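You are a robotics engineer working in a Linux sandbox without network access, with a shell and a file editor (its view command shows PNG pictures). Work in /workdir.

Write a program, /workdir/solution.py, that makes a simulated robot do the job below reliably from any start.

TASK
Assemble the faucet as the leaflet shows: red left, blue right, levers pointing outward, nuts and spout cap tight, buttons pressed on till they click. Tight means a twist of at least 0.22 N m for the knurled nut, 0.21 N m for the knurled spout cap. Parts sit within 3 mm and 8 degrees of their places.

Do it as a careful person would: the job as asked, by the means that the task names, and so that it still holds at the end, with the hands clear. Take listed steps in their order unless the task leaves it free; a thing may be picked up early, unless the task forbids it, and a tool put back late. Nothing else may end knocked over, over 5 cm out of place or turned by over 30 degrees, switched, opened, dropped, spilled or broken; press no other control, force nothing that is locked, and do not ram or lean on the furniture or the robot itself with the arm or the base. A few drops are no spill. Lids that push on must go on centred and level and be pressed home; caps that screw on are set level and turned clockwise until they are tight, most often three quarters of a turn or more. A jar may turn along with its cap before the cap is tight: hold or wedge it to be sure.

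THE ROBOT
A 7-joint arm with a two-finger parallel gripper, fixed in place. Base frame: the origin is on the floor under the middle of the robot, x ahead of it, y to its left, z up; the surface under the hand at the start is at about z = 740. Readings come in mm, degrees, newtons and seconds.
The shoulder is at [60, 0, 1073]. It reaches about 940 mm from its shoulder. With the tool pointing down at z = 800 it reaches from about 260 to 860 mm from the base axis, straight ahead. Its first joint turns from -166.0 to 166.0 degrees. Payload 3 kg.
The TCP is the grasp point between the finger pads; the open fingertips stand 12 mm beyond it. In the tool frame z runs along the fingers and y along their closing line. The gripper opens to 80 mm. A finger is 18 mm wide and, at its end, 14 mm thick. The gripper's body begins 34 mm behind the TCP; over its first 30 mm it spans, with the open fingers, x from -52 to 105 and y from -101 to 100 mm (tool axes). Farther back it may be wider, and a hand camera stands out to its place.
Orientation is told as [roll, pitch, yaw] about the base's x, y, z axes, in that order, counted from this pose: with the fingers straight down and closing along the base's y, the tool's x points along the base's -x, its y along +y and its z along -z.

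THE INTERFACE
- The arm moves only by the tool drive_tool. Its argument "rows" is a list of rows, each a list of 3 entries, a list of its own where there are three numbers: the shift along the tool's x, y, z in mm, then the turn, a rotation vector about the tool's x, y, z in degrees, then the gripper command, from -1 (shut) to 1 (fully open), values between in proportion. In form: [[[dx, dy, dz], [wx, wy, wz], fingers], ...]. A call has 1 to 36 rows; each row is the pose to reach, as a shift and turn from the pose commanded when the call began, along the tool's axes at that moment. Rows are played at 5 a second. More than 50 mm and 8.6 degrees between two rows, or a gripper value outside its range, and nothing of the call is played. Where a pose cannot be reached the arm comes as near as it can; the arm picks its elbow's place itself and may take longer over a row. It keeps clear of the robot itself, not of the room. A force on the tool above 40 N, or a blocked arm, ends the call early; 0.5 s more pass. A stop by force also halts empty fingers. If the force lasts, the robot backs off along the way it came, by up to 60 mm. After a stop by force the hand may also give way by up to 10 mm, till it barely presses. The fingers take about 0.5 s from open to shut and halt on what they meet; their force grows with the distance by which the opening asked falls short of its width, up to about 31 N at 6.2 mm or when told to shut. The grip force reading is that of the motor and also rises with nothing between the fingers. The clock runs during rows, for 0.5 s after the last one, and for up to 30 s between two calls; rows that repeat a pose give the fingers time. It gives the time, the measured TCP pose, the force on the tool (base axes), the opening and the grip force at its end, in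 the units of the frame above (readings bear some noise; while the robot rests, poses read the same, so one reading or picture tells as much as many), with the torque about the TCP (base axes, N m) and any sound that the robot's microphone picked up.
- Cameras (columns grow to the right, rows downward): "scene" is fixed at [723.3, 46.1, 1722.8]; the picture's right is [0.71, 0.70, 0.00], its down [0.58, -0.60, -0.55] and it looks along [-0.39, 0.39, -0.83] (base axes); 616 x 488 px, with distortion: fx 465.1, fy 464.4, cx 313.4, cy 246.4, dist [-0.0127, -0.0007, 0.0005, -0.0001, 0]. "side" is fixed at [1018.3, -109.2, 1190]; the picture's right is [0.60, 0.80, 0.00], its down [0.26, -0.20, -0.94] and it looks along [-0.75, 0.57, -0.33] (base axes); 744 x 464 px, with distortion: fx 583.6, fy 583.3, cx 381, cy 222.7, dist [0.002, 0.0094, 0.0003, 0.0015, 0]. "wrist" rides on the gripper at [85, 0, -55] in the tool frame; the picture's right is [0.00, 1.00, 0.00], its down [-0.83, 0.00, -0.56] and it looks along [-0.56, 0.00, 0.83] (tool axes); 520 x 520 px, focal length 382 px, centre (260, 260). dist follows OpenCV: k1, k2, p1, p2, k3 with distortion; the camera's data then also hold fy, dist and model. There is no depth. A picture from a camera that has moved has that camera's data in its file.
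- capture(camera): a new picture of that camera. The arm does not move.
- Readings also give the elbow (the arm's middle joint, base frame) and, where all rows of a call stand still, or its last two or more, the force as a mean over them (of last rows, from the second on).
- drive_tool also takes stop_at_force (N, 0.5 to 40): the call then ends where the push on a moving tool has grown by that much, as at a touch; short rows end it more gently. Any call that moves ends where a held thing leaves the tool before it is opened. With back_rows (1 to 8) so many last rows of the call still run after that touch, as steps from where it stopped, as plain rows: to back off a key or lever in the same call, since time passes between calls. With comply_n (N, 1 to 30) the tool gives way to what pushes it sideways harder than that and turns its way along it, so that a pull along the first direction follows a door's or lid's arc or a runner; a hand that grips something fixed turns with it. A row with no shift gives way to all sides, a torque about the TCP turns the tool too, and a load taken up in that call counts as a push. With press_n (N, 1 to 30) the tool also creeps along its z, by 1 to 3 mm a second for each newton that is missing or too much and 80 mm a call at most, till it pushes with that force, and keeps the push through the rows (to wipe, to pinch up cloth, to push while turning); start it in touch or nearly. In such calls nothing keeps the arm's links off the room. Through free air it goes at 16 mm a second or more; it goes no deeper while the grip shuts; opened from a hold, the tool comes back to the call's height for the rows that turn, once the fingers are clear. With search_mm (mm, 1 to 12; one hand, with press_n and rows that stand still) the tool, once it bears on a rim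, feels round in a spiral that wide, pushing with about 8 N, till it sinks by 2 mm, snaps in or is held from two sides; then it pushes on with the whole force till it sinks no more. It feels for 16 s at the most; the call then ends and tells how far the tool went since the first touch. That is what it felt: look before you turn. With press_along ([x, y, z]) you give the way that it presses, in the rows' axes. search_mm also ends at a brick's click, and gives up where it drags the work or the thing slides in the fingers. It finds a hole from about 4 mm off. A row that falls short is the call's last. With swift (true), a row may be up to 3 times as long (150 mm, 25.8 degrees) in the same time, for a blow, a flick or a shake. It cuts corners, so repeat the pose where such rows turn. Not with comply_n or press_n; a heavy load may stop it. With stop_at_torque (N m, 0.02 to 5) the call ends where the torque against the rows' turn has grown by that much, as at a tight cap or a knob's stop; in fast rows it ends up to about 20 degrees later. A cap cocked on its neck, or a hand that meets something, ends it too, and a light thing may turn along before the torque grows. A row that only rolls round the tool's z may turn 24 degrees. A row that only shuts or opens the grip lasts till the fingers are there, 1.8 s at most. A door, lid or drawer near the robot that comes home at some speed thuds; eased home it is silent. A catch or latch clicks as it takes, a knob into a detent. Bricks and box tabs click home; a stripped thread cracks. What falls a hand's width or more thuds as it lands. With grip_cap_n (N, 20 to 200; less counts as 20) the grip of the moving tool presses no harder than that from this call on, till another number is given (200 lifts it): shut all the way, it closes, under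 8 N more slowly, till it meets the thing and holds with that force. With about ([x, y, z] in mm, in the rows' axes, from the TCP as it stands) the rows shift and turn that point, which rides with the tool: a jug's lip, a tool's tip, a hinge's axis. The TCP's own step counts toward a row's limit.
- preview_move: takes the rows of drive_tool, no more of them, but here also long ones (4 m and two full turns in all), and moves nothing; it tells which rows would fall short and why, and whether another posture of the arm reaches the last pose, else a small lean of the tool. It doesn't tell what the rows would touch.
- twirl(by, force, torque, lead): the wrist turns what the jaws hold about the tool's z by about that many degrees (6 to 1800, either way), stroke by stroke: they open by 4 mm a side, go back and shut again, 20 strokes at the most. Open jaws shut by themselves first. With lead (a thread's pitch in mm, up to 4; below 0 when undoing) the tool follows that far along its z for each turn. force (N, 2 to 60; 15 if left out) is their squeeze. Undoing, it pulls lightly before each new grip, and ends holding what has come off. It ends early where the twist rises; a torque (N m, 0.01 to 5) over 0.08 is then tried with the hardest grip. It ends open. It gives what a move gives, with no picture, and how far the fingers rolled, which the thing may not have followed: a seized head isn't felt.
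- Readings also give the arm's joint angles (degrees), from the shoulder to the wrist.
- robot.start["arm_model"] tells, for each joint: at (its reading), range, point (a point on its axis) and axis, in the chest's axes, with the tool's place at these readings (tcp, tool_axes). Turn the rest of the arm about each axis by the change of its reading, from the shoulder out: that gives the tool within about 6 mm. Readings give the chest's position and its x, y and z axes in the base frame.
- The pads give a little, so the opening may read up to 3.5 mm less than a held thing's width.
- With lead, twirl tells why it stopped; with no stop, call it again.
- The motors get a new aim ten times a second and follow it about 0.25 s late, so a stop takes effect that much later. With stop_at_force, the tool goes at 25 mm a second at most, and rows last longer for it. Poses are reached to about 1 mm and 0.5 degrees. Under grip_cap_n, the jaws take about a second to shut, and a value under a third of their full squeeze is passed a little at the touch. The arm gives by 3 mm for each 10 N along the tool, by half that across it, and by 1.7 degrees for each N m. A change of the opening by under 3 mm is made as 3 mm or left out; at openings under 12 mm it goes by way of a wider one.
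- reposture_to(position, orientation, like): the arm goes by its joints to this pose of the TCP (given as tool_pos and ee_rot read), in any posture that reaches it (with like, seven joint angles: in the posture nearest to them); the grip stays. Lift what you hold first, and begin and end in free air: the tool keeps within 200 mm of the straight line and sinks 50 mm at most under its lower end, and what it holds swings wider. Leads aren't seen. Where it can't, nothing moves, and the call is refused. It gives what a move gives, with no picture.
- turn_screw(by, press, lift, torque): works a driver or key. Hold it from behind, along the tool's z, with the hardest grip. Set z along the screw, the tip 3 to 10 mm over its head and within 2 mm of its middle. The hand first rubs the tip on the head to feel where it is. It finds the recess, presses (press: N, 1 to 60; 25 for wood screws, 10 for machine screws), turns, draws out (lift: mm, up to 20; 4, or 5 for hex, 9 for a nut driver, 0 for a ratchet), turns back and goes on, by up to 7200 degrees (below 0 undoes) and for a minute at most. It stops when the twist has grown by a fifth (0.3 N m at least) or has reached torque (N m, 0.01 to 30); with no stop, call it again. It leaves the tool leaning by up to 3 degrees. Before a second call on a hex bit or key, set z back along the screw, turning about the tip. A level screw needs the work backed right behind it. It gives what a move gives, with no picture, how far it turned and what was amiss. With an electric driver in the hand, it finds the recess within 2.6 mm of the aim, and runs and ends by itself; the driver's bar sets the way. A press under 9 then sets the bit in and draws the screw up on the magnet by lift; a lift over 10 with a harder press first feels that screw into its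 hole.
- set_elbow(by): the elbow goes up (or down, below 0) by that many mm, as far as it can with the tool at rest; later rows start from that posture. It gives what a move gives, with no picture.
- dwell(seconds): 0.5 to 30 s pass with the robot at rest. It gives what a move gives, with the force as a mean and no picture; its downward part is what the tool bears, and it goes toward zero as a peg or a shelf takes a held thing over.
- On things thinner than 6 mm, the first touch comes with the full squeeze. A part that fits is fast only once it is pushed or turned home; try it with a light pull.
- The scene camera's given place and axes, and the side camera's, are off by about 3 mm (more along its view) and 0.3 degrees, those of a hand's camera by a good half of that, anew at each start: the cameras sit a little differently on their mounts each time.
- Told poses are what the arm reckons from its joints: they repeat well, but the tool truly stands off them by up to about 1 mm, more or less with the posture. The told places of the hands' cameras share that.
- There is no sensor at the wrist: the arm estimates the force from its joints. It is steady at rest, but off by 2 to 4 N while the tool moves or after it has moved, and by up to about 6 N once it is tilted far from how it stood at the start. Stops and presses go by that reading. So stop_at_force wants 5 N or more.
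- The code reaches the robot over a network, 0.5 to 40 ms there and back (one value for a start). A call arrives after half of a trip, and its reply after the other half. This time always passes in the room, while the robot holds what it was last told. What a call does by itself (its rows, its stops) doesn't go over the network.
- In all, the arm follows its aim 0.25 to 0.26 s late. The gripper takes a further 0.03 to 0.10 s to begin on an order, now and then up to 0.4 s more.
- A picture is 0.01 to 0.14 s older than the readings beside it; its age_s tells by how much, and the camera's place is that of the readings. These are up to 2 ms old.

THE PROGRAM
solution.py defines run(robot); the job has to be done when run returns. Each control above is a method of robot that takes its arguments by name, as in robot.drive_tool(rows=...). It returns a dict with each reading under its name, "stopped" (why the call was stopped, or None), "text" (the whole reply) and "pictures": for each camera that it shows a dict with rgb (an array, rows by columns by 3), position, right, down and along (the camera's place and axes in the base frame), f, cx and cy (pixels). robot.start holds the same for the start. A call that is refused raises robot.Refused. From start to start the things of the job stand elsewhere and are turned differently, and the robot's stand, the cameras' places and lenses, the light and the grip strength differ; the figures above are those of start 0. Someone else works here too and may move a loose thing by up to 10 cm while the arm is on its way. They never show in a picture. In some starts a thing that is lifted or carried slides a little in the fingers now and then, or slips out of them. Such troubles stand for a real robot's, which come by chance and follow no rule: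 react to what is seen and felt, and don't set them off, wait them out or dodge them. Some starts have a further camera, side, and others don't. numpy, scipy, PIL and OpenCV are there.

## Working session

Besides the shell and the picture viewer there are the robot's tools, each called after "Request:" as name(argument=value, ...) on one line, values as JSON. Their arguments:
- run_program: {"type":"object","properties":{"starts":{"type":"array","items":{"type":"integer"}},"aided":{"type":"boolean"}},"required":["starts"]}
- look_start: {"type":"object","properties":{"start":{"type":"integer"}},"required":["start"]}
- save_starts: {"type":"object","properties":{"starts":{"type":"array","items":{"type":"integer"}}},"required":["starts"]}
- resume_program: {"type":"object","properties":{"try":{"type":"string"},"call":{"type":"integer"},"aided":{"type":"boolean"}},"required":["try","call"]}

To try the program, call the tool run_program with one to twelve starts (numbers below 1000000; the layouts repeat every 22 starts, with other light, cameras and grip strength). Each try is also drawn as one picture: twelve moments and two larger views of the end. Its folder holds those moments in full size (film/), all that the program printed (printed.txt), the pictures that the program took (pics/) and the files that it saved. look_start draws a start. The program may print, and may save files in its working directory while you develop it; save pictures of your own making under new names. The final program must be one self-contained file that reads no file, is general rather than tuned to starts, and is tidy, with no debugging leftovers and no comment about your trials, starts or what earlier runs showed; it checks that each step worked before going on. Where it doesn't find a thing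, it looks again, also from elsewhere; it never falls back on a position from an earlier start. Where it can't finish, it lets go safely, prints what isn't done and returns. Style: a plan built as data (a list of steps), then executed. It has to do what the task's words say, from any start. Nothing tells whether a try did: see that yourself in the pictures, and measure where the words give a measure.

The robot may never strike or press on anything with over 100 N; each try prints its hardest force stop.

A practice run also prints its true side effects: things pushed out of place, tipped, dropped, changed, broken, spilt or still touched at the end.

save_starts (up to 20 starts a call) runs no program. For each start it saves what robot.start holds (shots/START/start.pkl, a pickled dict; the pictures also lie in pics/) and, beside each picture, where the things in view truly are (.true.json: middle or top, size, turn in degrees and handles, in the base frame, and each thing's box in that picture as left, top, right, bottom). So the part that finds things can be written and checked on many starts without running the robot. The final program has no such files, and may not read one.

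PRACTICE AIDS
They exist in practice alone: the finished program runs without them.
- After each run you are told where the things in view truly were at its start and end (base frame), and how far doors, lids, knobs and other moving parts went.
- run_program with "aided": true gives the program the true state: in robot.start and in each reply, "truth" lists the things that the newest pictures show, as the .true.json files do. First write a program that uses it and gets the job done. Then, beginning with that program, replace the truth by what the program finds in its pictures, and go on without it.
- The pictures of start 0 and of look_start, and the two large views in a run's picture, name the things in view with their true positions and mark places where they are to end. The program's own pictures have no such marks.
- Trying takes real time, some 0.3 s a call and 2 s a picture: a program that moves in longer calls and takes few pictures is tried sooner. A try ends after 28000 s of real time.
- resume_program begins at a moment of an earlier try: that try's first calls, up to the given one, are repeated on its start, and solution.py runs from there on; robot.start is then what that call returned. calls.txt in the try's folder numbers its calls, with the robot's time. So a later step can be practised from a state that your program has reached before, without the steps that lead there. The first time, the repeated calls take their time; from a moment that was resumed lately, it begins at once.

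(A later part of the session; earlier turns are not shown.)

```bash
cd /workdir; cat src/j_handle.py src/k_job.py src/l_run.py
```

```text
class Handler(Surveyor):
    """Picks parts up and sets them down."""

    def effort(self, poses, opening, but=None, drop=0.0, tucked=False):
        """What it costs to stand at each pose, or up to drop above it, and how far above that is."""
        lifts = np.maximum(self.rise(poses, opening, 3, but, tucked=tucked), 0)
        costs = np.full(len(poses), np.inf)
        free = lifts <= drop
        if free.any():
            poses = np.array([shifted(pose, lift * UP) for pose, lift in zip(poses[free], lifts[free])])
            strain = self.arm.strain(poses)
            cramped = sum(self.rise(poses, opening, margin, but, tucked=tucked) > 6 for margin in (7, 13))
            costs[free] = np.where(strain > MOST_STRAIN, np.inf, 3 * strain + 0.4 * cramped + 0.04 * lifts[free])
        return costs, lifts

    def releases(self, part, grip, goals, drop):
        """Costs and poses of the hand for letting go of the part at or just over a goal, the easiest first."""
        tools = np.reshape([goal @ symmetries(part.kind) @ grip.grasp for goal in goals], (-1, 4, 4))
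        tools = tools[tools[:, 2, 2] < -0.3]
        costs, lifts = self.effort(tools, grip.width + 8, part, drop) if len(tools) else ([], [])
        return [(costs[k], shifted(tools[k], lifts[k] * UP)) for k in np.argsort(costs) if np.isfinite(costs[k])]

    def approaches(self, part, group, near_deck):
        """The grips of a group that are in the clear: from above, or from the side under the deck's rim."""
        tools = group.tool[self.rise(group.tool, group.opening, 3, part, tucked=near_deck) <= 0]
        load = carry(inverse(group.grasp), part.shape.corners[::2])
        rim = relief_of(((self.deck, self.deck.pose.tobytes()),), 2, 0)
        exits = [way for way in EXITS if part.high[2] + way[0] < self.deck.pose[2, 3] - 20] if near_deck else []
        for way in (exits or EXITS[:1]) if len(tools) else ():
            costs = self.effort(tools, group.opening, part, tucked=any(way))[0] + abs(way[1]) / 50 + way[0] / 80
            costs += abs(posture_for(self.arm.shoulder, tools).twist - self.arm.reading["joint angles"][6]) / 600
            for failed in part.failed_grips:
                costs += 2.5 * (np.linalg.norm((tools - failed)[:, :3] * [30, 30, 30, 1], axis=(1, 2)) < 12)
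            paths = np.array([way_out(tool, *way) for tool in tools])
            if near_deck:
                costs += 3 * np.maximum(self.arm.strain(paths[:, -1]) - self.arm.strain(tools), 0)
                costs[rim.depth(riding(paths[:, -1], load)).max(1) > 0] = np.inf
            for k in [k for k in np.argsort(costs) if np.isfinite(costs[k])][:4]:
                if not any(way) or (self.rise(paths[k, -1:], group.opening, 1)[0] <= 0 and
                                    self.rise(paths[k, 1:], group.opening, 1, tucked=True).max() <= 0):
                    yield group._replace(cost=group.cost + costs[k], tool=tools[k], exit=way)

    def grips_for(self, part, goals, drop, makeshift=False):
        """Unlike grips with which the part can be both taken and put at a goal, the easiest first."""
        groups = [group for pinch in PINCHES[part.kind] if makeshift or pinch.cost < MAKESHIFT
                  for group in grips_on(part, pinch, (0, 4, 7.5) if makeshift else [0])]
        if not groups:
            return []
        near_deck = part.low[2] < TABLE_Z + 5 and Relief([self.deck], 45, 0).depth(part.middle) > 0
        strains = self.arm.strain(np.concatenate([group.tool for group in groups]))
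        strains = np.minimum.reduceat(strains, np.cumsum([0] + [len(group.tool) for group in groups[:-1]]))
        found = []
        for least, group in sorted(((group.cost + 3 * strain, group) for group, strain in zip(groups, strains)
                                    if strain <= MOST_STRAIN), key=by_mark):
            if least > min((grip.cost for grip in found), default=np.inf) + (0 if len(found) > 8 else 1.5):
                break
            grips = list(self.approaches(part, group, near_deck))
            if grips and not (fouls(part.shape, group.grasp, group.width) or
                              fouls(part.shape, inverse(part.pose) @ group.tool[0], group.opening - 6)):
                for cost, _ in self.releases(part, group, goals, drop)[:1]:
                    found += [grip._replace(cost=grip.cost + cost) for grip in grips]
        chosen = []
        for grip in sorted(found, key=by_mark):
            if len(chosen) < 8 and all(np.linalg.norm(difference(grip.tool, other.tool)[1]) > 9 for other in chosen):
                chosen.append(grip)
        return chosen

    def inspect(self, part):
        """Views of the part from close by; it is looked for if it is no longer there."""
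        for _ in range(3):
            if part.doubt:
                views = self.close_views(part)
                if not views or self.recognise(part, views):
                    return views
            self.hunt(part)
        raise Trouble(f"the {part.kind} is not where it seemed to be")

    def check_place(self, part, views):
        """Sees from just above whether the part is still where the views showed it, and betters its pose."""
        close, others = [self.arm.photograph()], self.things(part)
        pose = fit(part.shape, part.pose, close + views, part.doubt, others)
        mark = marks_of(part.shape, pose, close, others=others)[0]
        elsewhere = self.recognise(part, close)
        if max(mark, elsewhere) < GLIMPSED + 0.05:
            raise Trouble(f"the {part.kind} is gone from under the hand")
        if elsewhere < mark + 0.15:
            part.put(pose)
        elif np.linalg.norm(part.middle - carry(pose, part.shape.middle)) > 4.5:
            raise Trouble(f"the {part.kind} has moved")

    def pick(self, part, views, grips):
        """Takes the part with the first of the grips that the arm can reach. Tells whether there was one."""
        arm = self.arm
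        ways = [[*way_out(grip.tool, *grip.exit)[::-1], grip.tool] for grip in grips]
        hovers = [shifted(way[0], max(part.high[2] + 30 - way[0][2, 3], 42) * UP) for way in ways]
        index = self.go_to_one_of(hovers, lambda index: ways[index])
        if index is None:
            return False
        grip, before = grips[index], part.pose
        arm.open(max(grip.opening, 50))
        self.check_place(part, views)
        tool = part.pose @ inverse(before) @ grip.tool
        arm.fingers = grip.opening / 40 - 1
        raised, _, outer = way_out(tool, *grip.exit)
        self.go([backed(outer, max(part.high[2] - outer[2, 3], 0) + 17)] * 2)
        stop = arm.follow([outer, raised, tool], step=4, stop_at_force=8)
        if stop and np.linalg.norm(arm.pose[:3, 3] - tool[:3, 3]) > 2.5:
            part.failed_grips.append(grip.tool)
            raise Trouble(f"the fingers met something on their way to the {part.kind}")
        if not stop:
            arm.settle(tool, 0.8)
        arm.open(0)
        shift, turn = difference(tool, arm.pose)
        self.held = part
        self.grip = grip._replace(grasp=nudged(grip.grasp, np.append(shift, turn) * [1, 0, 1, 0, 1, 0]))
        self.feel_load()
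        raised, _, outer = way_out(shifted(arm.pose, 4 * UP), *grip.exit)
        self.go([raised, outer, shifted(outer, 21 * UP)], step=12)
        self.go([shifted(arm.pose, 25 * UP)])
        return True

    def feel_load(self):
        if not -4 < self.arm.opening - self.grip.width < 2.5:
            raise Trouble(f"the fingers stand at {self.arm.opening:.0f} mm, so they do not hold the {self.held.kind}")

    def check_grasp(self):
        """Sees whether the part has slid down or swung round in the fingers."""
        view = self.arm.photograph()
        self.feel_load()
        self.grip = self.grip._replace(grasp=grasp_in(view, self.held.shape, self.grip.grasp))

    def held_pose(self, tool=None):
        return (self.arm.pose if tool is None else tool) @ inverse(self.grip.grasp)

    def let_go(self):
        arm = self.arm
        self.held.put(self.held_pose())
        self.held = None
        arm.open(self.grip.width + 8)
        arm.follow([backed(arm.pose, 10), backed(arm.pose, 28), shifted(backed(arm.pose, 28), 12 * UP)])

    def bring(self, goals, entry, drop):
        """Takes the held part to just above the height of entry. Gives the hand's pose for letting go."""
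        part = self.held
        releases = [pose for _, pose in self.releases(part, self.grip, goals, drop)[:6]]
        heights = [entry - carry(self.held_pose(pose), part.shape.corners)[:, 2].min() for pose in releases]
        index = self.go_to_one_of([shifted(pose, (height + 17) * UP) for pose, height in zip(releases, heights)],
                                  lambda index: [releases[index]])
        if index is None:
            raise Trouble(f"the {part.kind} cannot be put there as it is held")
        meant = self.held_pose(releases[index])
        self.check_grasp()
        release = meant @ self.grip.grasp
        self.arm.settle(shifted(release, (heights[index] + 7) * UP))
        return release

    def lower(self, release):
        """Goes down to the pose, by feel. Tells how far above it the hand was held up."""
        stop = self.arm.follow([shifted(release, -0.5 * UP)], step=3, stop_at_force=7)
        self.feel_load()
        return self.arm.pose[2, 3] - release[2, 3] if stop else 0.0

    def free_spots(self, part):
        """Open places on the table, between the things that stand on it, at an easy reach."""
        spots = carry(self.deck.pose, lattice(span(450, 25), span(250, 25), [-DECK_HEIGHT]))
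        spots = spots[[cv2.pointPolygonTest(self.work_area, tuple(spot[:2]), True) > 25 for spot in spots]]
        room = sum(self.relief(margin, part).depth(spots) < 1 for margin in (45, 70, 100, 130))
        cost = abs(np.linalg.norm((spots - self.arm.shoulder)[:, :2], axis=1) - 560) / 60 - room
        chosen = []
        for k in np.argsort(cost):
            if room[k] and len(chosen) < 3 and all(np.linalg.norm(spots[k] - spot) > 80 for spot in chosen):
                chosen.append(spots[k])
        return chosen

    def resting_poses(self, part, rests):
        """Poses for the part, resting like that at the open places, clear of the other things."""
        yaws = range(0, 360, 45) if keyed(part.kind) or tilt_of(rests[0]) > 5 else [0]
        poses = [frame(spot, yaw) @ rest for spot in self.free_spots(part) for yaw in yaws for rest in rests]
        relief = self.relief(15, part, 0)
        return [pose for pose in poses if relief.depth(carry(pose, part.shape.corners)).max() < 0][:16 * len(rests)]

    def put_down(self, goals, doubt):
        part = self.held
        below = np.vstack([carry(goal, part.shape.corners) for goal in goals]) * [1, 1, 0]
        self.lower(self.bring(goals, self.relief(0).depth(below).max(), 2.0))
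        self.let_go()
        part.doubt = doubt

    def set_aside(self):
        """Puts the held part at an open place, or else back where it came from."""
        part = self.held
        for rests, doubt in rests_of(part.kind):
            goals = self.resting_poses(part, rests)
            if self.releases(part, self.grip, goals, 2.0):
                return self.put_down(goals, doubt)
        return self.put_down([part.pose], part.doubt or LOOSE)
# ------------------------------------------------------------------------------------- the job

# A part's place in the deck's frame: x, y and yaw; the heights of its underside where it comes onto
# what carries it, where it rests, and where it ends once it is fastened; and how it is fastened.
Step = namedtuple("Step", "name kind x y yaw entry rest home fasten")
LEFT, RIGHT = -VALVE_X, VALVE_X
PLAN = [
    Step("left base ring", "ring", LEFT, 0, 0, 26, 0, 0, None),
    Step("middle base ring", "ring", 0, 0, 0, 68, 0, 0, None),
    Step("right base ring", "ring", RIGHT, 0, 0, 26, 0, 0, None),
    Step("red cartridge", "red cartridge", LEFT, 0, 90, 26, 2, 2, None),
    Step("blue cartridge", "blue cartridge", RIGHT, 0, 90, 26, 2, 2, None),
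    Step("left nut", "nut", LEFT, 0, 0, 82, 20, 16, "wind"),
    Step("right nut", "nut", RIGHT, 0, 0, 82, 20, 16, "wind"),
    Step("left bell cover", "bell", LEFT, 0, 0, 82, 9, 9, None),
    Step("right bell cover", "bell", RIGHT, 0, 0, 82, 9, 9, None),
    Step("left lever", "lever", LEFT, 0, 180, 82, 56, 56, None),
    Step("right lever", "lever", RIGHT, 0, 0, 82, 56, 56, None),
    Step("red button", "red button", LEFT, 0, 0, 82, 76, 74.5, "press"),
    Step("blue button", "blue button", RIGHT, 0, 0, 82, 76, 74.5, "press"),
    Step("spout", "spout", 0, 0, -90, 68, 9, 9, None),
    Step("spout cap", "cap", 0, 0, 0, 68, 61, 55, "twirl"),
    Step("lift rod", "rod", 0, 35, 0, 50, -21, -21, None),
]
ATTEMPTS = 8
EASY = 4.5
NUT_TRAVEL = 1100
CLEAR_HEIGHT = TABLE_Z + 300


def drop_for(step):
    """How far the part may slide down by itself: what carries it has to guide it all the way."""
    return float(np.clip(step.entry - step.rest - 20, 0.5, 25))


class Fitter(Handler):
    """Carries out the steps of the plan."""

    def seat(self, step, height):
        return self.deck.pose @ frame((step.x, step.y, height), step.yaw)

    def carry_out(self, step):
        part = self.choose(step.kind, self.seat(step, step.home)[:3, 3])
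        for _ in range(ATTEMPTS):
            try:
                if not (part.seated or part.doubt):
                    self.find_on_seat(part, step)
                if not part.seated:
                    self.take(part, step)
                    self.insert(part, step)
                if step.fasten:
                    getattr(self, step.fasten)(part, step)
                self.confirm(part, step)
                return
            except Trouble as trouble:
                print(f"{step.name}: {trouble}")
                self.recover()
        raise Trouble(f"{ATTEMPTS} attempts failed")

    def choose(self, kind, near):
        for again in (False, True):
            if again:
                self.survey()
            parts = [part for part in self.loose if part.kind == kind and not part.seated]
            if parts:
                return min(parts, key=lambda part: np.linalg.norm(part.middle - near))
        raise Trouble(f"no {kind} was found")

    def recover(self):
        """Leaves the hand empty and in the clear."""
        arm, part = self.arm, self.held
        if part:
            try:
                self.feel_load()
                self.rise_to(arm.pose[2, 3] + 25)
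                self.set_aside()
                return
            except Trouble:
                part.put(self.held_pose())
                self.held = part.doubt = None
                arm.open(self.grip.opening)
        self.rise_to(arm.pose[2, 3] + 40)

    def staging(self, part, seats, drop):
        """Grips and goals for putting the part where, and as, it can be taken for its seat; and its doubt there."""
        best = np.inf, [], [], None
        for rank, (rests, doubt) in enumerate(rests_of(part.kind)):
            if best[0] > 3 + 5 * rank:
                poses = self.resting_poses(part, rests)
                goals = [pose for pose in poses if doubt and any(
                    grip.cost < EASY - 1 for grip in self.grips_for(Thing(part.kind, pose), seats, drop))] or poses
                grips = self.grips_for(part, goals, 2.0, makeshift=True)
                if grips and grips[0].cost + 5 * rank < best[0]:
                    best = grips[0].cost + 5 * rank, grips, goals, doubt
        return best[1:]

    def take(self, part, step):
        """Picks the part up for its seat. Where no grip serves for both, it is first put elsewhere."""
        seats, drop = [self.seat(step, step.rest)], drop_for(step)
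        for _ in range(4):
            views = self.inspect(part)
            grips = self.grips_for(part, seats, drop)
            if self.pick(part, views, [grip for grip in grips if grip.cost < EASY]):
                return
            moves, goals, doubt = self.staging(part, seats, drop)
            if grips and (not moves or moves[0].cost > grips[0].cost - 1) and self.pick(part, views, grips):
                return
            if not self.pick(part, views, moves):
                break
            self.put_down(goals, doubt)
        raise Trouble(f"there is no way to take the {part.kind}")

    def insert(self, part, step):
        self.arm.heard = ""
        release = self.bring([self.seat(step, step.rest)], self.seat(step, step.entry)[2, 3], drop_for(step))
        short = self.lower(release)
        if short > 2.5:
            self.arm.push(8, search_mm=4)
            short = self.lower(release) if self.arm.pose[2, 3] > release[2, 3] + 2.5 else 0
        if short > min(10, step.entry - step.rest - 2):
            raise Trouble(f"the {part.kind} sticks {short:.0f} mm above its seat")
        self.let_go()
        part.put(self.seat(step, step.rest))
        part.seated, part.doubt = short <= 2.5, None
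        if not (part.seated or self.find_on_seat(part, step, GLIMPSED) and part.seated):
            raise Trouble(f"the {part.kind} has not gone down onto its seat")

    def confirm(self, part, step):
        """Looks whether the part is where it belongs. One that was felt to come fast need not show clearly."""
        home = self.seat(step, step.home)
        if self.find_on_seat(part, step, GLIMPSED):
            if not part.seated or part.pose[2, 3] - home[2, 3] > 2.8:
                raise Trouble(f"the {part.kind} is askew or stands too high")
        elif not step.fasten:
            part.seated, part.doubt = False, None
            raise Trouble(f"the {part.kind} is not on its seat")
        part.put(home)

    def find_on_seat(self, part, step, least=CLEAR):
        """Whether the part shows on what is to carry it. If so it is noted whether it is down on its seat."""
        shape, home, others = part.shape, self.seat(step, step.home), self.things(part)
        if np.linalg.norm((part.pose - home)[:2, 3]) > 60:
            return False
        turning = keyed(part.kind)
        poses = [pose for height in np.arange(step.home - 1, step.entry + 3)
                 for pose in yawed(self.seat(step, height), span(3 * turning, 3))]
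        target, views = carry(home, [0, 0, shape.corners[:, 2].max() - 5]), []
        for slant, turns in ((38, span(179, 15)), (30, span(30, 15)), (30, 180 + span(30, 15))):
            views += self.look(target, 145, slants=(slant - 4, slant + 7), liked=slant,
                               yaws=bearing(self.deck.pose[:3, 0]) + turns, but=part)
            _, pose = sweep(shape, poses, views, level_shifts(0.8, 0.8), others, rough=0)
            pose = fit(shape, pose, views, (0.15, 0.15, 1.5, 1, 1, 2 * turning), others)
            mark, (shift, turn) = marks_of(shape, pose, views, others=others)[0], difference(home, pose)
            if mark >= CLEAR and shift[2] < 2 and np.linalg.norm(turn) < 4:
                break
        if mark < (least if shift[2] < 2.8 else max(least, 0.4)):
            return False
        part.put(pose)
        part.seated = shift[2] < step.rest - step.home + 2.8 and np.linalg.norm(turn) < 6
        part.doubt = (1, 1, 2, 2, 2, 4 * turning)
        return True

    def feel_seated(self, part, opening):
        if abs(self.arm.opening - opening) > 5:
            part.seated, part.doubt = False, None
            self.arm.open(opening + 10)
            raise Trouble(f"the fingers do not feel the {part.kind} on its seat")

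    def stand_over(self, point, opening, part):
        """Brings the hand, fingers down, to 25 mm over the point. Gives its pose at the point."""
        poses = np.array([tool_frame(point, yaw) for yaw in range(0, 360, 15)])
        costs = self.effort(poses, opening, part)[0] + abs(posture_for(self.arm.shoulder, poses).twist + 45) / 100
        poses = [poses[k] for k in np.argsort(costs)[:4] if np.isfinite(costs[k])]
        self.arm.open(opening)
        index = self.go_to_one_of([shifted(pose, 25 * UP) for pose in poses], lambda index: [poses[index]])
        if index is None:
            raise Trouble(f"the arm cannot reach the {part.kind}")
        return poses[index]

    def press(self, part, step):
        """Presses a button on with the shut fingertips until it clicks."""
        arm = self.arm
        if "snap" not in arm.heard:
            pose = self.stand_over(self.seat(step, step.rest + 12 + FINGER_TIP)[:3, 3], 0, part)
            arm.settle(shifted(pose, 5 * UP))
            arm.follow([shifted(pose, -1.0 * UP)], step=2, stop_at_force=6)
            for force in (12, 20, 28):
                if "snap" not in arm.heard:
                    arm.push(force)
            self.rise_to(arm.pose[2, 3] + 25)
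        if "snap" not in arm.heard:
            raise Trouble(f"the {part.kind} did not click")

    def twirl(self, part, step):
        """Screws the cap down from above."""
        arm = self.arm
        pose = self.stand_over(self.seat(step, step.rest + 14.5)[:3, 3], 42, part)
        arm.follow([pose], step=4, stop_at_force=8)
        arm.settle(pose)
        for _ in range(4):
            stop = arm.twirl(by=1500, force=15, torque=0.35, lead=1.5)
            if "torque" in (stop or ""):
                break
        self.feel_seated(part, PINCHES[part.kind][0].width + 15)
        self.rise_to(arm.pose[2, 3] + 30)
        if "torque" not in (stop or ""):
            raise Trouble("the cap did not come tight")

    def stroke_for(self, part, centre):
        """The longest easy clockwise arc of the leaning hand round the nut."""
        poses = np.array([tool_frame(centre, yaw, 45) for yaw in range(720, 0, -10)])
        costs = self.effort(poses, 54, part)[0]
        jumps = np.abs(np.diff(posture_for(self.arm.shoulder, poses).twist)) > 90
        arcs = [(costs[k:k + length].mean() + 12 / length, k, length) for length in (13, 11, 9, 7, 5, 3)
                for k in range(36) if not jumps[k:k + length - 1].any()]
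        return [poses[k:k + length] for cost, k, length in sorted(arcs)[:6] if np.isfinite(cost)]

    def wind(self, part, step):
        """Screws a nut down stroke by stroke, with the hand leaning past the stem."""
        arm = self.arm
        arcs = self.stroke_for(part, self.seat(step, 31)[:3, 3])
        arm.open(54)
        index = self.go_to_one_of([shifted(arc[0], 45 * UP) for arc in arcs], lambda index: arcs[index])
        if index is None:
            raise Trouble("there is no room to turn the nut")
        arc, stops = arcs[index], 0
        arm.follow([arc[0]], step=4, stop_at_force=8)
        for _ in range(NUT_TRAVEL // (10 * len(arc) - 10) + 10):
            arm.settle(arc[0], 0.8)
            arm.open(0)
            self.feel_seated(part, PINCHES[part.kind][0].width)
            nearly = part.wound + 10 * len(arc) > NUT_TRAVEL - 60
            stop = arm.follow(arc[1:4] if stops else arc[1:], turn=1.7 if stops else 3.4 if nearly else 5.1,
                              stop_at_torque=0.3)
            stops = stops + 1 if "torque" in (stop or "") else 0
            if stops == 1:
                arm.follow([turned(arm.pose, -5 * UP, arc[0][:3, 3])], turn=2.5)
            turn = wrap(tool_angles(arc[0])[0] - tool_angles(arm.pose)[0])
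            part.wound += turn
            arm.open(54)
            tight = stops >= (2 if part.wound > NUT_TRAVEL - 60 else 4)
            if tight:
                break
            arm.follow(arc[:max(round(turn / 10), 1)][::-1])
        self.rise_to(arm.pose[2, 3] + 45)
        if not tight:
            raise Trouble("the nut did not come tight")
def run(robot):
    fitter, steps = Fitter(robot), list(PLAN)
    try:
        fitter.take_stock()
        while steps:
            fitter.carry_out(steps[0])
            print(f"{steps.pop(0).name}: done")
    except (Trouble, robot.Refused) as trouble:
        print(f"Stopped: {trouble}. Not done: {', '.join(step.name for step in steps)}.")
        fitter.recover()
    fitter.rise_to(CLEAR_HEIGHT)
```

```bash
cd /workdir/dev; cat build.py sub.py env.py tail.py x_job.py x_resume.py t_mem.py t_acc.py t_drop.py; ls ../runs
```

```text
import glob,sys
parts=[open(f).read().strip('\n') for f in sorted(glob.glob('/workdir/src/*.py'))]
for f in sys.argv[1:]: parts.append(open(f'/workdir/dev/{f}.py').read().strip('\n'))
open('/workdir/solution.py','w').write('\n\n\n'.join(parts)+'\n')
def sub(p,a,b):
    p='/workdir/'+p;s=open(p).read(); assert s.count(a)==1,(p,a,s.count(a)); open(p,'w').write(s.replace(a,b))
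def cut(p,a,b,new):
    p='/workdir/'+p;s=open(p).read(); assert s.count(a)==1,(p,a,s.count(a)); i=s.index(a);j=s.index(b,i) if b else len(s); open(p,'w').write(s[:i]+new+s[j:])
import glob,sys,pickle,json,time
sys.path.insert(0,'/workdir/tmp');sys.path.insert(0,'/workdir/dev')
from mont import mont
def source():
    parts=[open(f).read().strip('\n') for f in sorted(glob.glob('/workdir/src/*.py'))]
    return '\n\n\n'.join(parts)+'\n'
open('/workdir/tmp/whole.py','w').write(source())
exec(compile(source(),'/workdir/tmp/whole.py','exec'))
np.set_printoptions(suppress=True,precision=2,linewidth=200)
def oldview(run,name,mount):
    p=pickle.load(open(f'/workdir/runs/{run}_start0/{name}.pkl','rb'))
    T=np.eye(4);T[:3,:3]=p['R'];T[:3,3]=p['tool_pos']
    return View(p,T,mount,p.get('opening',80))
def overlay(view,items,centre=None,half=70,size=350,others=()):
    uv0=view.project(centre) if centre is not None else np.array([260,260.])
    s=size/(2*half)
    M=np.array([[s,0,size/2-s*uv0[0]],[0,s,size/2-s*uv0[1]]])
    im=cv2.warpAffine((255*(view.rgb[...,::-1]/255.)**0.75).astype(np.uint8),M,(size,size),flags=cv2.INTER_CUBIC)
    for shape,pose in items:
        sk=shape.sketch(pose,view,7*view.pixel_size(pose[:3,3])/s,others)
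        for u in view.project(sk.points)@M[:,:2].T+M[:,2]:
            if abs(u).max()<5000: cv2.circle(im,(int(u[0]*16),int(u[1]*16)),12,(0,255,0),-1,cv2.LINE_AA,4)
    return im
def angles(p): return Rotation.from_matrix(p[:3,:3]).as_euler('ZYX',degrees=True)
class Run:
    def __init__(s,name):
        s.dir=sorted(glob.glob(f'/workdir/runs/{name}'))[-1]
        s.L=pickle.load(open(s.dir+'/log.pkl','rb'));s.calls=s.L['calls'];s.cache={}
        s.state=s.L.get('state');s.mount=s.state['mount'] if s.state else CAMERA_MOUNT
        s.start=int(s.dir.split('start')[-1])
    def view(s,k,mount=None):
        i,tool,op=s.L['views'][k];p=dict(s.calls[i][2]['pic']);p['rgb']=cv2.imdecode(p['rgb'],1)
        v=View(p,tool,s.mount if mount is None else mount,op);v.index=i;v.truth=s.calls[i][2].get('truth');return v
    def at(s,call):
        ks=[k for k,v in enumerate(s.L['views']) if v[0]<call];return s.view(ks[-1])
    def thing(s,kind): return [t[1] for t in s.state['things'] if t[0]==kind][0]
def bgr(v): return v.rgb[...,::-1].copy()
def rpose(e): r,p,y=e['ee_rot'];return tool_frame(e['tool_pos'],y,p,r)
def calls(r,a,b):
    for k in range(a-1,min(b,len(r.calls))):
        n,kw,e=r.calls[k]
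        if n in('capture','preview_move'): print(k+1,n,e.get('would fall short','')[:120]);continue
        o={x:(np.round(v,2).tolist() if x=='press_along' else v) for x,v in kw.items() if x!='rows'}
        print(k+1,n[:5],len(kw.get('rows',[])),o or '',e['clock'],e['tool_pos'],e['ee_rot'],'F',e['force'],'T',e['torque'],e['opening'],e['grip_force'],(e['stopped'] or '')[:40],e.get('heard') or '')
NAMES={'base ring':'ring','knurled nut':'nut','bell cover':'bell','lever handle':'lever','knurled spout cap':'cap','lift rod':'rod','parts board':'tray'}
def true_pose(o):
    kind=NAMES.get(o['name'],o['name']);c=np.array(o['centre'],float)
    yaw=o['yaw']+(-90 if kind in('spout','red cartridge','blue cartridge') else 0)
    p=frame(yaw=yaw,pitch=o['tilt'] if kind=='spout' else 0)
    if 'cartridge' in kind and o['tilt']>60: p=frame(yaw=o['yaw']-90,pitch=90)@frame(yaw=90)
    return kind,shifted(p,c-carry(p,SHAPES[kind].middle))
class FakeRobot:
    def __init__(s,start): s.start=start
def offline(layout):
    from truth import things as truths
    S=pickle.load(open(f'/workdir/shots/{layout}/start.pkl','rb'));j=Fitter(FakeRobot(S));v=View(S['pictures']['scene'])
    import os
    f=f'/workdir/tmp/deck{layout}.pkl'
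    if not os.path.exists(f):
        d=deck_guesses(v)[0][1];pickle.dump((d,find_leaflet(d,[v])[1]),open(f,'wb'))
    d,l=pickle.load(open(f,'rb'));j.deck=Thing('deck',d);j.leaflet=Thing('leaflet',l)
    j.loose=[Thing(*true_pose(o)) for o in truths(layout) if NAMES.get(o['name'],o['name']) in PINCHES]
    rod=[o for o in truths(layout) if o['name']=='lift rod'][0]
    tray=Thing('tray',frame((*rod['centre'][:2],740),rod['yaw']));j.loose.append(tray)
    j.work_area=cv2.convexHull(np.array([t.middle[:2] for t in j.things()],np.float32))
    for t in j.loose: t.doubt=[s for s in STANCES if s.kind==t.kind][int(tilt_of(t.pose)>60)].doubt
    return j
def job_at(r,state,joints=None):
    S=dict(r.L['start']);j=Fitter(FakeRobot(S))
    j.arm.mount, j.work_area = state["mount"], state["area"]; j.loose = []
    for kind, pose, seated, i in state["things"]:
        t = Thing(kind, pose, STANCES[i].doubt if isinstance(i, int) else i); t.seated = seated
        if kind in ("deck", "leaflet"): setattr(j, kind, t)
        else: j.loose.append(t)
    return j
def state_of(r,name): return [v[1] for v in r.L['states'].values() if v[0]==name][0]
# ======================= development harness =======================
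import pickle as _pickle, time as _time, traceback as _tb
np.set_printoptions(suppress=True, precision=2, linewidth=200)
LOG = {"calls": [], "views": [], "notes": []}
def _slim(r): return {k: v for k, v in r.items() if k not in ("pictures",)}
class _Proxy:
    def __init__(s, r): s._r = r; s.start = r.start; s.Refused = r.Refused; LOG["start"] = _slim(r.start)
    def __getattr__(s, n):
        f = getattr(s._r, n)
        def g(**kw):
            t = _time.time()
            if len(LOG['calls']) > 1700: raise RuntimeError('too many calls')
            r = f(**kw); e = _slim(r); e["real"] = _time.time() - t
            for cam, p in (r.get("pictures") or {}).items():
                e["pic"] = dict(p, rgb=cv2.imencode(".png", np.asarray(p["rgb"]))[1], cam=cam)
            LOG["calls"].append((n, kw, e))
            why = str(r.get("stopped") or "")
            dull = ("stop_at_torque" in kw and "torque" in why) or "changed by as much" in why or "rose to the torque" in why or not why
            if not dull or r.get("heard") not in (None, ["snap"], "snap"):
                print(f"   [{len(LOG['calls'])}] {n[:5]}: {why[:60]} heard={r.get('heard')} pos={r.get('tool_pos')} op={r.get('opening')}")
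            return r
        return g
_photo = Arm.photograph
def _photograph(self):
    v = _photo(self); v.index = len(LOG["calls"]) - 1
    LOG["views"].append((v.index, v.tool, v.opening)); return v
Arm.photograph = _photograph
def note(*a):
    print(f"[{len(LOG['calls'])}]", *a)
def _state(job):
    return dict(mount=job.arm.mount, area=job.work_area, things=[(t.kind, t.pose, t.seated, t.doubt) for t in (job.deck, job.leaflet, *job.loose) if t])
def _wrap(body):
    def run(robot):
        t = _time.time()
        try: body(_Proxy(robot))
        except Exception: print(_tb.format_exc())
        finally:
            _pickle.dump(LOG, open("log.pkl", "wb"))
            print("real", round(_time.time() - t), "cpu", round(_time.process_time()), "calls", len(LOG["calls"]), "pics", len(LOG["views"]))
    return run
LOG["marks"] = []; LOG["states"] = {}
def _spy(cls, name, tell):
    f = getattr(cls, name)
    def g(self, *a, **k):
        before = tell(self, None, None, *a)
        r = f(self, *a, **k); tell(self, before, r, *a); return r
    setattr(cls, name, g)
def _grasp(self, before, r):
    if before is None: return self.grip.grasp
    now = self.grip.grasp
    d = difference(inverse(before), inverse(now)); rot = inverse(before)[:3, :3]
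    LOG["marks"].append(("grasp", len(LOG["calls"]), self.held.kind, before, now, r))
    tcp = carry(inverse(now) @ before, [0, 0, 0])
    if np.linalg.norm(tcp) > 1 or np.linalg.norm(d[1]) > 1.5: note("  in hand", self.held.kind, tcp.round(1), (rot @ d[1]).round(1))
_spy(Handler, "check_grasp", _grasp)
def _rec(self, before, r, part, views):
    if before is None: return part.pose
    m = marks_of(part.shape, part.pose, views, others=self.things(part))[0]; d = part.pose[:3, 3] - before[:3, 3]
    LOG["marks"].append(("recognise", len(LOG["calls"]), part.kind, before, part.pose, m))
    if m < 0.4 or np.linalg.norm(d) > 3: note("  saw", part.kind, round(m, 2), d.round(1))
_spy(Surveyor, "recognise", _rec)
def _seat(self, before, r, part, step, *_):
    if before is None: return 1
    home = self.seat(step, step.home); d = difference(home, part.pose)
    LOG["marks"].append(("seat", len(LOG["calls"]), part.kind, home, part.pose, r, _state(self)))
    if r and (d[0][2] > 2 or np.linalg.norm(d[1]) > 4): note("  seat", part.kind, d[0].round(1), d[1].round(1))
_spy(Fitter, "find_on_seat", _seat)
def _pick(self, before, r, part, views, grips):
    if before is None:
        LOG["marks"].append(("pick", len(LOG["calls"]), part.kind, [tuple(g) for g in grips], _state(self))); return 1
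_spy(Handler, "pick", _pick)
def _hunt(self, before, r, part):
    if before is None: return part.pose
    note("  hunted", part.kind, (part.pose[:3, 3] - before[:3, 3]).round(), "tilt", tilt_of(part.pose).round())
_spy(Surveyor, "hunt", _hunt)
def _load(j, state):
    j.arm.mount, j.work_area = state["mount"], state["area"]; j.loose = []
    for kind, pose, seated, i in state["things"]:
        t = Thing(kind, pose, STANCES[i].doubt if isinstance(i, int) else i); t.seated = seated
        if kind in ("deck", "leaflet"): setattr(j, kind, t)
        else: j.loose.append(t)

def _wind(self, before, r, part, step):
    if before is None: return 1
    if not 1080 < part.wound < 1130: note("  wound", round(part.wound))
_spy(Fitter, "wind", _wind)
def _stock(self, before, r):
    if before is None: return 1
    LOG["state"] = _state(self); LOG["survey"] = len(LOG["views"])
    if self.missing(): note("missing", self.missing())
_spy(Surveyor, "take_stock", _stock)
def _step(self, before, r, step):
    if before is None:
        LOG["states"][len(LOG["calls"])] = (step.name, _state(self)); return 1
    if step is PLAN[-1]: note("ALL DONE")
_spy(Fitter, "carry_out", _step)
_print = print
def print(*a):
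    if not str(a[0]).endswith(": done"): _print(*a)
run = _wrap(run)
def body(robot):
    name, call, lost = open('/workdir/tmp/resume.txt').read().split()[:3]
    old = _pickle.load(open(f'/workdir/runs/{name}/log.pkl', 'rb'))
    robot.start.setdefault('arm_model', old['start']['arm_model'])
    key = max(k for k in old['states'] if k <= int(call)); first, state = old['states'][key]; del old
    j = Fitter(robot); _load(j, state); LOG['state'] = state
    steps = PLAN[[s.name for s in PLAN].index(first):]
    j.rise_to(j.arm.pose[2, 3] + 60)
    if lost != '-':
        part = j.choose(steps[0].kind, j.seat(steps[0], 0)[:3, 3]); part.doubt = None
        part.put(shifted(part.pose, (j.arm.pose[:3, 3] - part.middle) * [1, 1, 0]))
    for step in steps:
        j.carry_out(step); note(step.name)
run = _wrap(body)
from env import *
import resource
def rss(): return resource.getrusage(resource.RUSAGE_SELF).ru_maxrss//1024
print('base',rss())
P=pickle.load(open('/workdir/tmp/survey30.pkl','rb'));print('log',rss())
j=Fitter(FakeRobot(P['start']));j.arm.mount=P['mount'];j.deck=Thing('deck',P['deck']);j.leaflet=Thing('leaflet',P['leaflet'])
views=[View(dict(p,rgb=cv2.imdecode(p['rgb'],1)),tool,P['mount'],80) for p,tool in P['views']];t=time.time()
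j.overviews=lambda: iter([(views,carry(j.deck.pose, lattice(span(650, CELL), span(360, CELL), [-DECK_HEIGHT])))])
j.look=lambda *a,**k:[]
j.survey();print('survey',len(views),rss(),round(time.time()-t),j.missing())
print([(t.kind,t.middle.round(1).tolist()) for t in j.loose])
for t in j.loose[:6]: j.viewpoints(t.middle,170,slants=(0,12,24,36,48),but=t)
print('viewpoints',rss())
for s in PLAN[::3]:
    p=[t for t in j.loose if t.kind==s.kind][:1]
    if p: j.grips_for(p[0],[j.seat(s,s.rest)],drop_for(s))
print('grips',rss())
from env import *
import env,os
def collect():
    out=[]
    for d in sorted(glob.glob('/workdir/runs/01[678]_start*')+glob.glob('/workdir/runs/02[1-9]_start*')):
        try: r=Run(d.split('/')[-1])
        except Exception: continue
        for m in r.L['marks']:
            if m[0]=='recognise':
                v=r.at(m[1]);tr=[o for o in v.truth or [] if NAMES.get(o['name'],o['name'])==m[2]]
                if not tr: continue
                o=min(tr,key=lambda o:np.linalg.norm(o['centre']-carry(m[4],SHAPES[m[2]].middle)))
                if np.linalg.norm(o['centre']-carry(m[4],SHAPES[m[2]].middle))>9 or (o['tilt']>3 and m[2]!='spout'): continue
                out.append((d.split('/')[-1],m[1],m[2],dict(v.picture,rgb=cv2.imencode('.png',v.rgb)[1]),v.tool,r.mount,v.opening,o,m[4],m[5]))
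    pickle.dump(out,open('/workdir/tmp/acc.pkl','wb'))
def cases(kind):
    for name,c,k,p,tool,mount,op,o,pose,mark in pickle.load(open('/workdir/tmp/acc.pkl','rb')):
        if k==kind: yield name,c,View(dict(p,rgb=cv2.imdecode(p['rgb'],1)),tool,mount,op),o,pose,mark
if __name__=='__main__':
    collect()
    for kind in PINCHES:
        E=[]
        for name,c,v,o,pose,mark in cases(kind):
            e=np.linalg.norm((carry(pose,SHAPES[kind].middle)-o['centre'])[:2]);y=wrap(2*(angles(pose)[0]-angles(true_pose(o)[1])[0]))/2 if keyed(kind) else 0
            E.append((e,abs(y),mark))
            if e>2.6 or abs(y)>3: print('   ',name,c,kind,round(e,1),round(y,1),round(mark,2))
        E=np.array(E);print(kind,len(E),'err',np.percentile(E[:,0],[50,90,100]),'yaw',np.percentile(E[:,1],[50,90,100]),'mark',np.percentile(E[:,2],[0,10,50]))
from env import *
def cases(ns):
  for n in ns:
    if n==17:
        r=Run('018_start17');ks=[k for k,v in enumerate(r.L['views']) if v[0]>733][:24]
        j=job_at(r,state_of(r,'spout'));j.loose=[t for t in j.loose if t.kind!='spout'];spot=np.array([608.,-438,740])
        yield n,'spout',spot,views_of(spot,[r.view(k) for k in ks],4),j,dict(centre=[639,-466,771],tilt=93);continue
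    r=Run(f'019_start{n}')
    for kind,spot,ks,st,o,c in r.L['drops']:
        if o and abs(o['centre']-spot)[:2].max()<150:
            yield n,kind,spot,[r.view(k) for k in ks],job_at(r,st),o
if __name__=='__main__':
  for n,kind,spot,views,j,o in cases(map(int,sys.argv[1:])):
    t=time.time();known=j.things()
    U=search(kind,2,j.table_cells(views,spot+level_shifts(150,CELL)),views,known)
    F=search_tumbled(kind,spot+level_shifts(110,3*CELL),views,known)
    def say(F): return [(round(float(m),2),int(np.linalg.norm(th.middle-o['centre'])),int(tilt_of(th.pose))) for m,th in F]
    print(n,kind,len(views),'z',int(o['centre'][2]),'tilt',o['tilt'],'U',say(U),'T',say(F[:3]),round(time.time()-t),flush=True)
003_start12
004_start0
005_start0
006_start0
007_start0
008_start0
009_start0
010_start0
011_start1
011_start5
012_start46
012_start47
012_start50
012_start54
012_start56
012_start57
012_start60
012_start61
013_start0
013_start1
014_start0
014_start12
014_start14
014_start16
014_start17
014_start2
014_start20
014_start5
015_start5
016_start0
016_start12
016_start14
017_start11
017_start14
017_start16
017_start17
018_start14
018_start16
018_start17
018_start20
019_start13
019_start2
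019_start6
019_start7
020_start17
021_start23
021_start25
021_start26
021_start28
021_start29
022_start17
023_start30
023_start31
023_start32
023_start35
023_start38
023_start39
```

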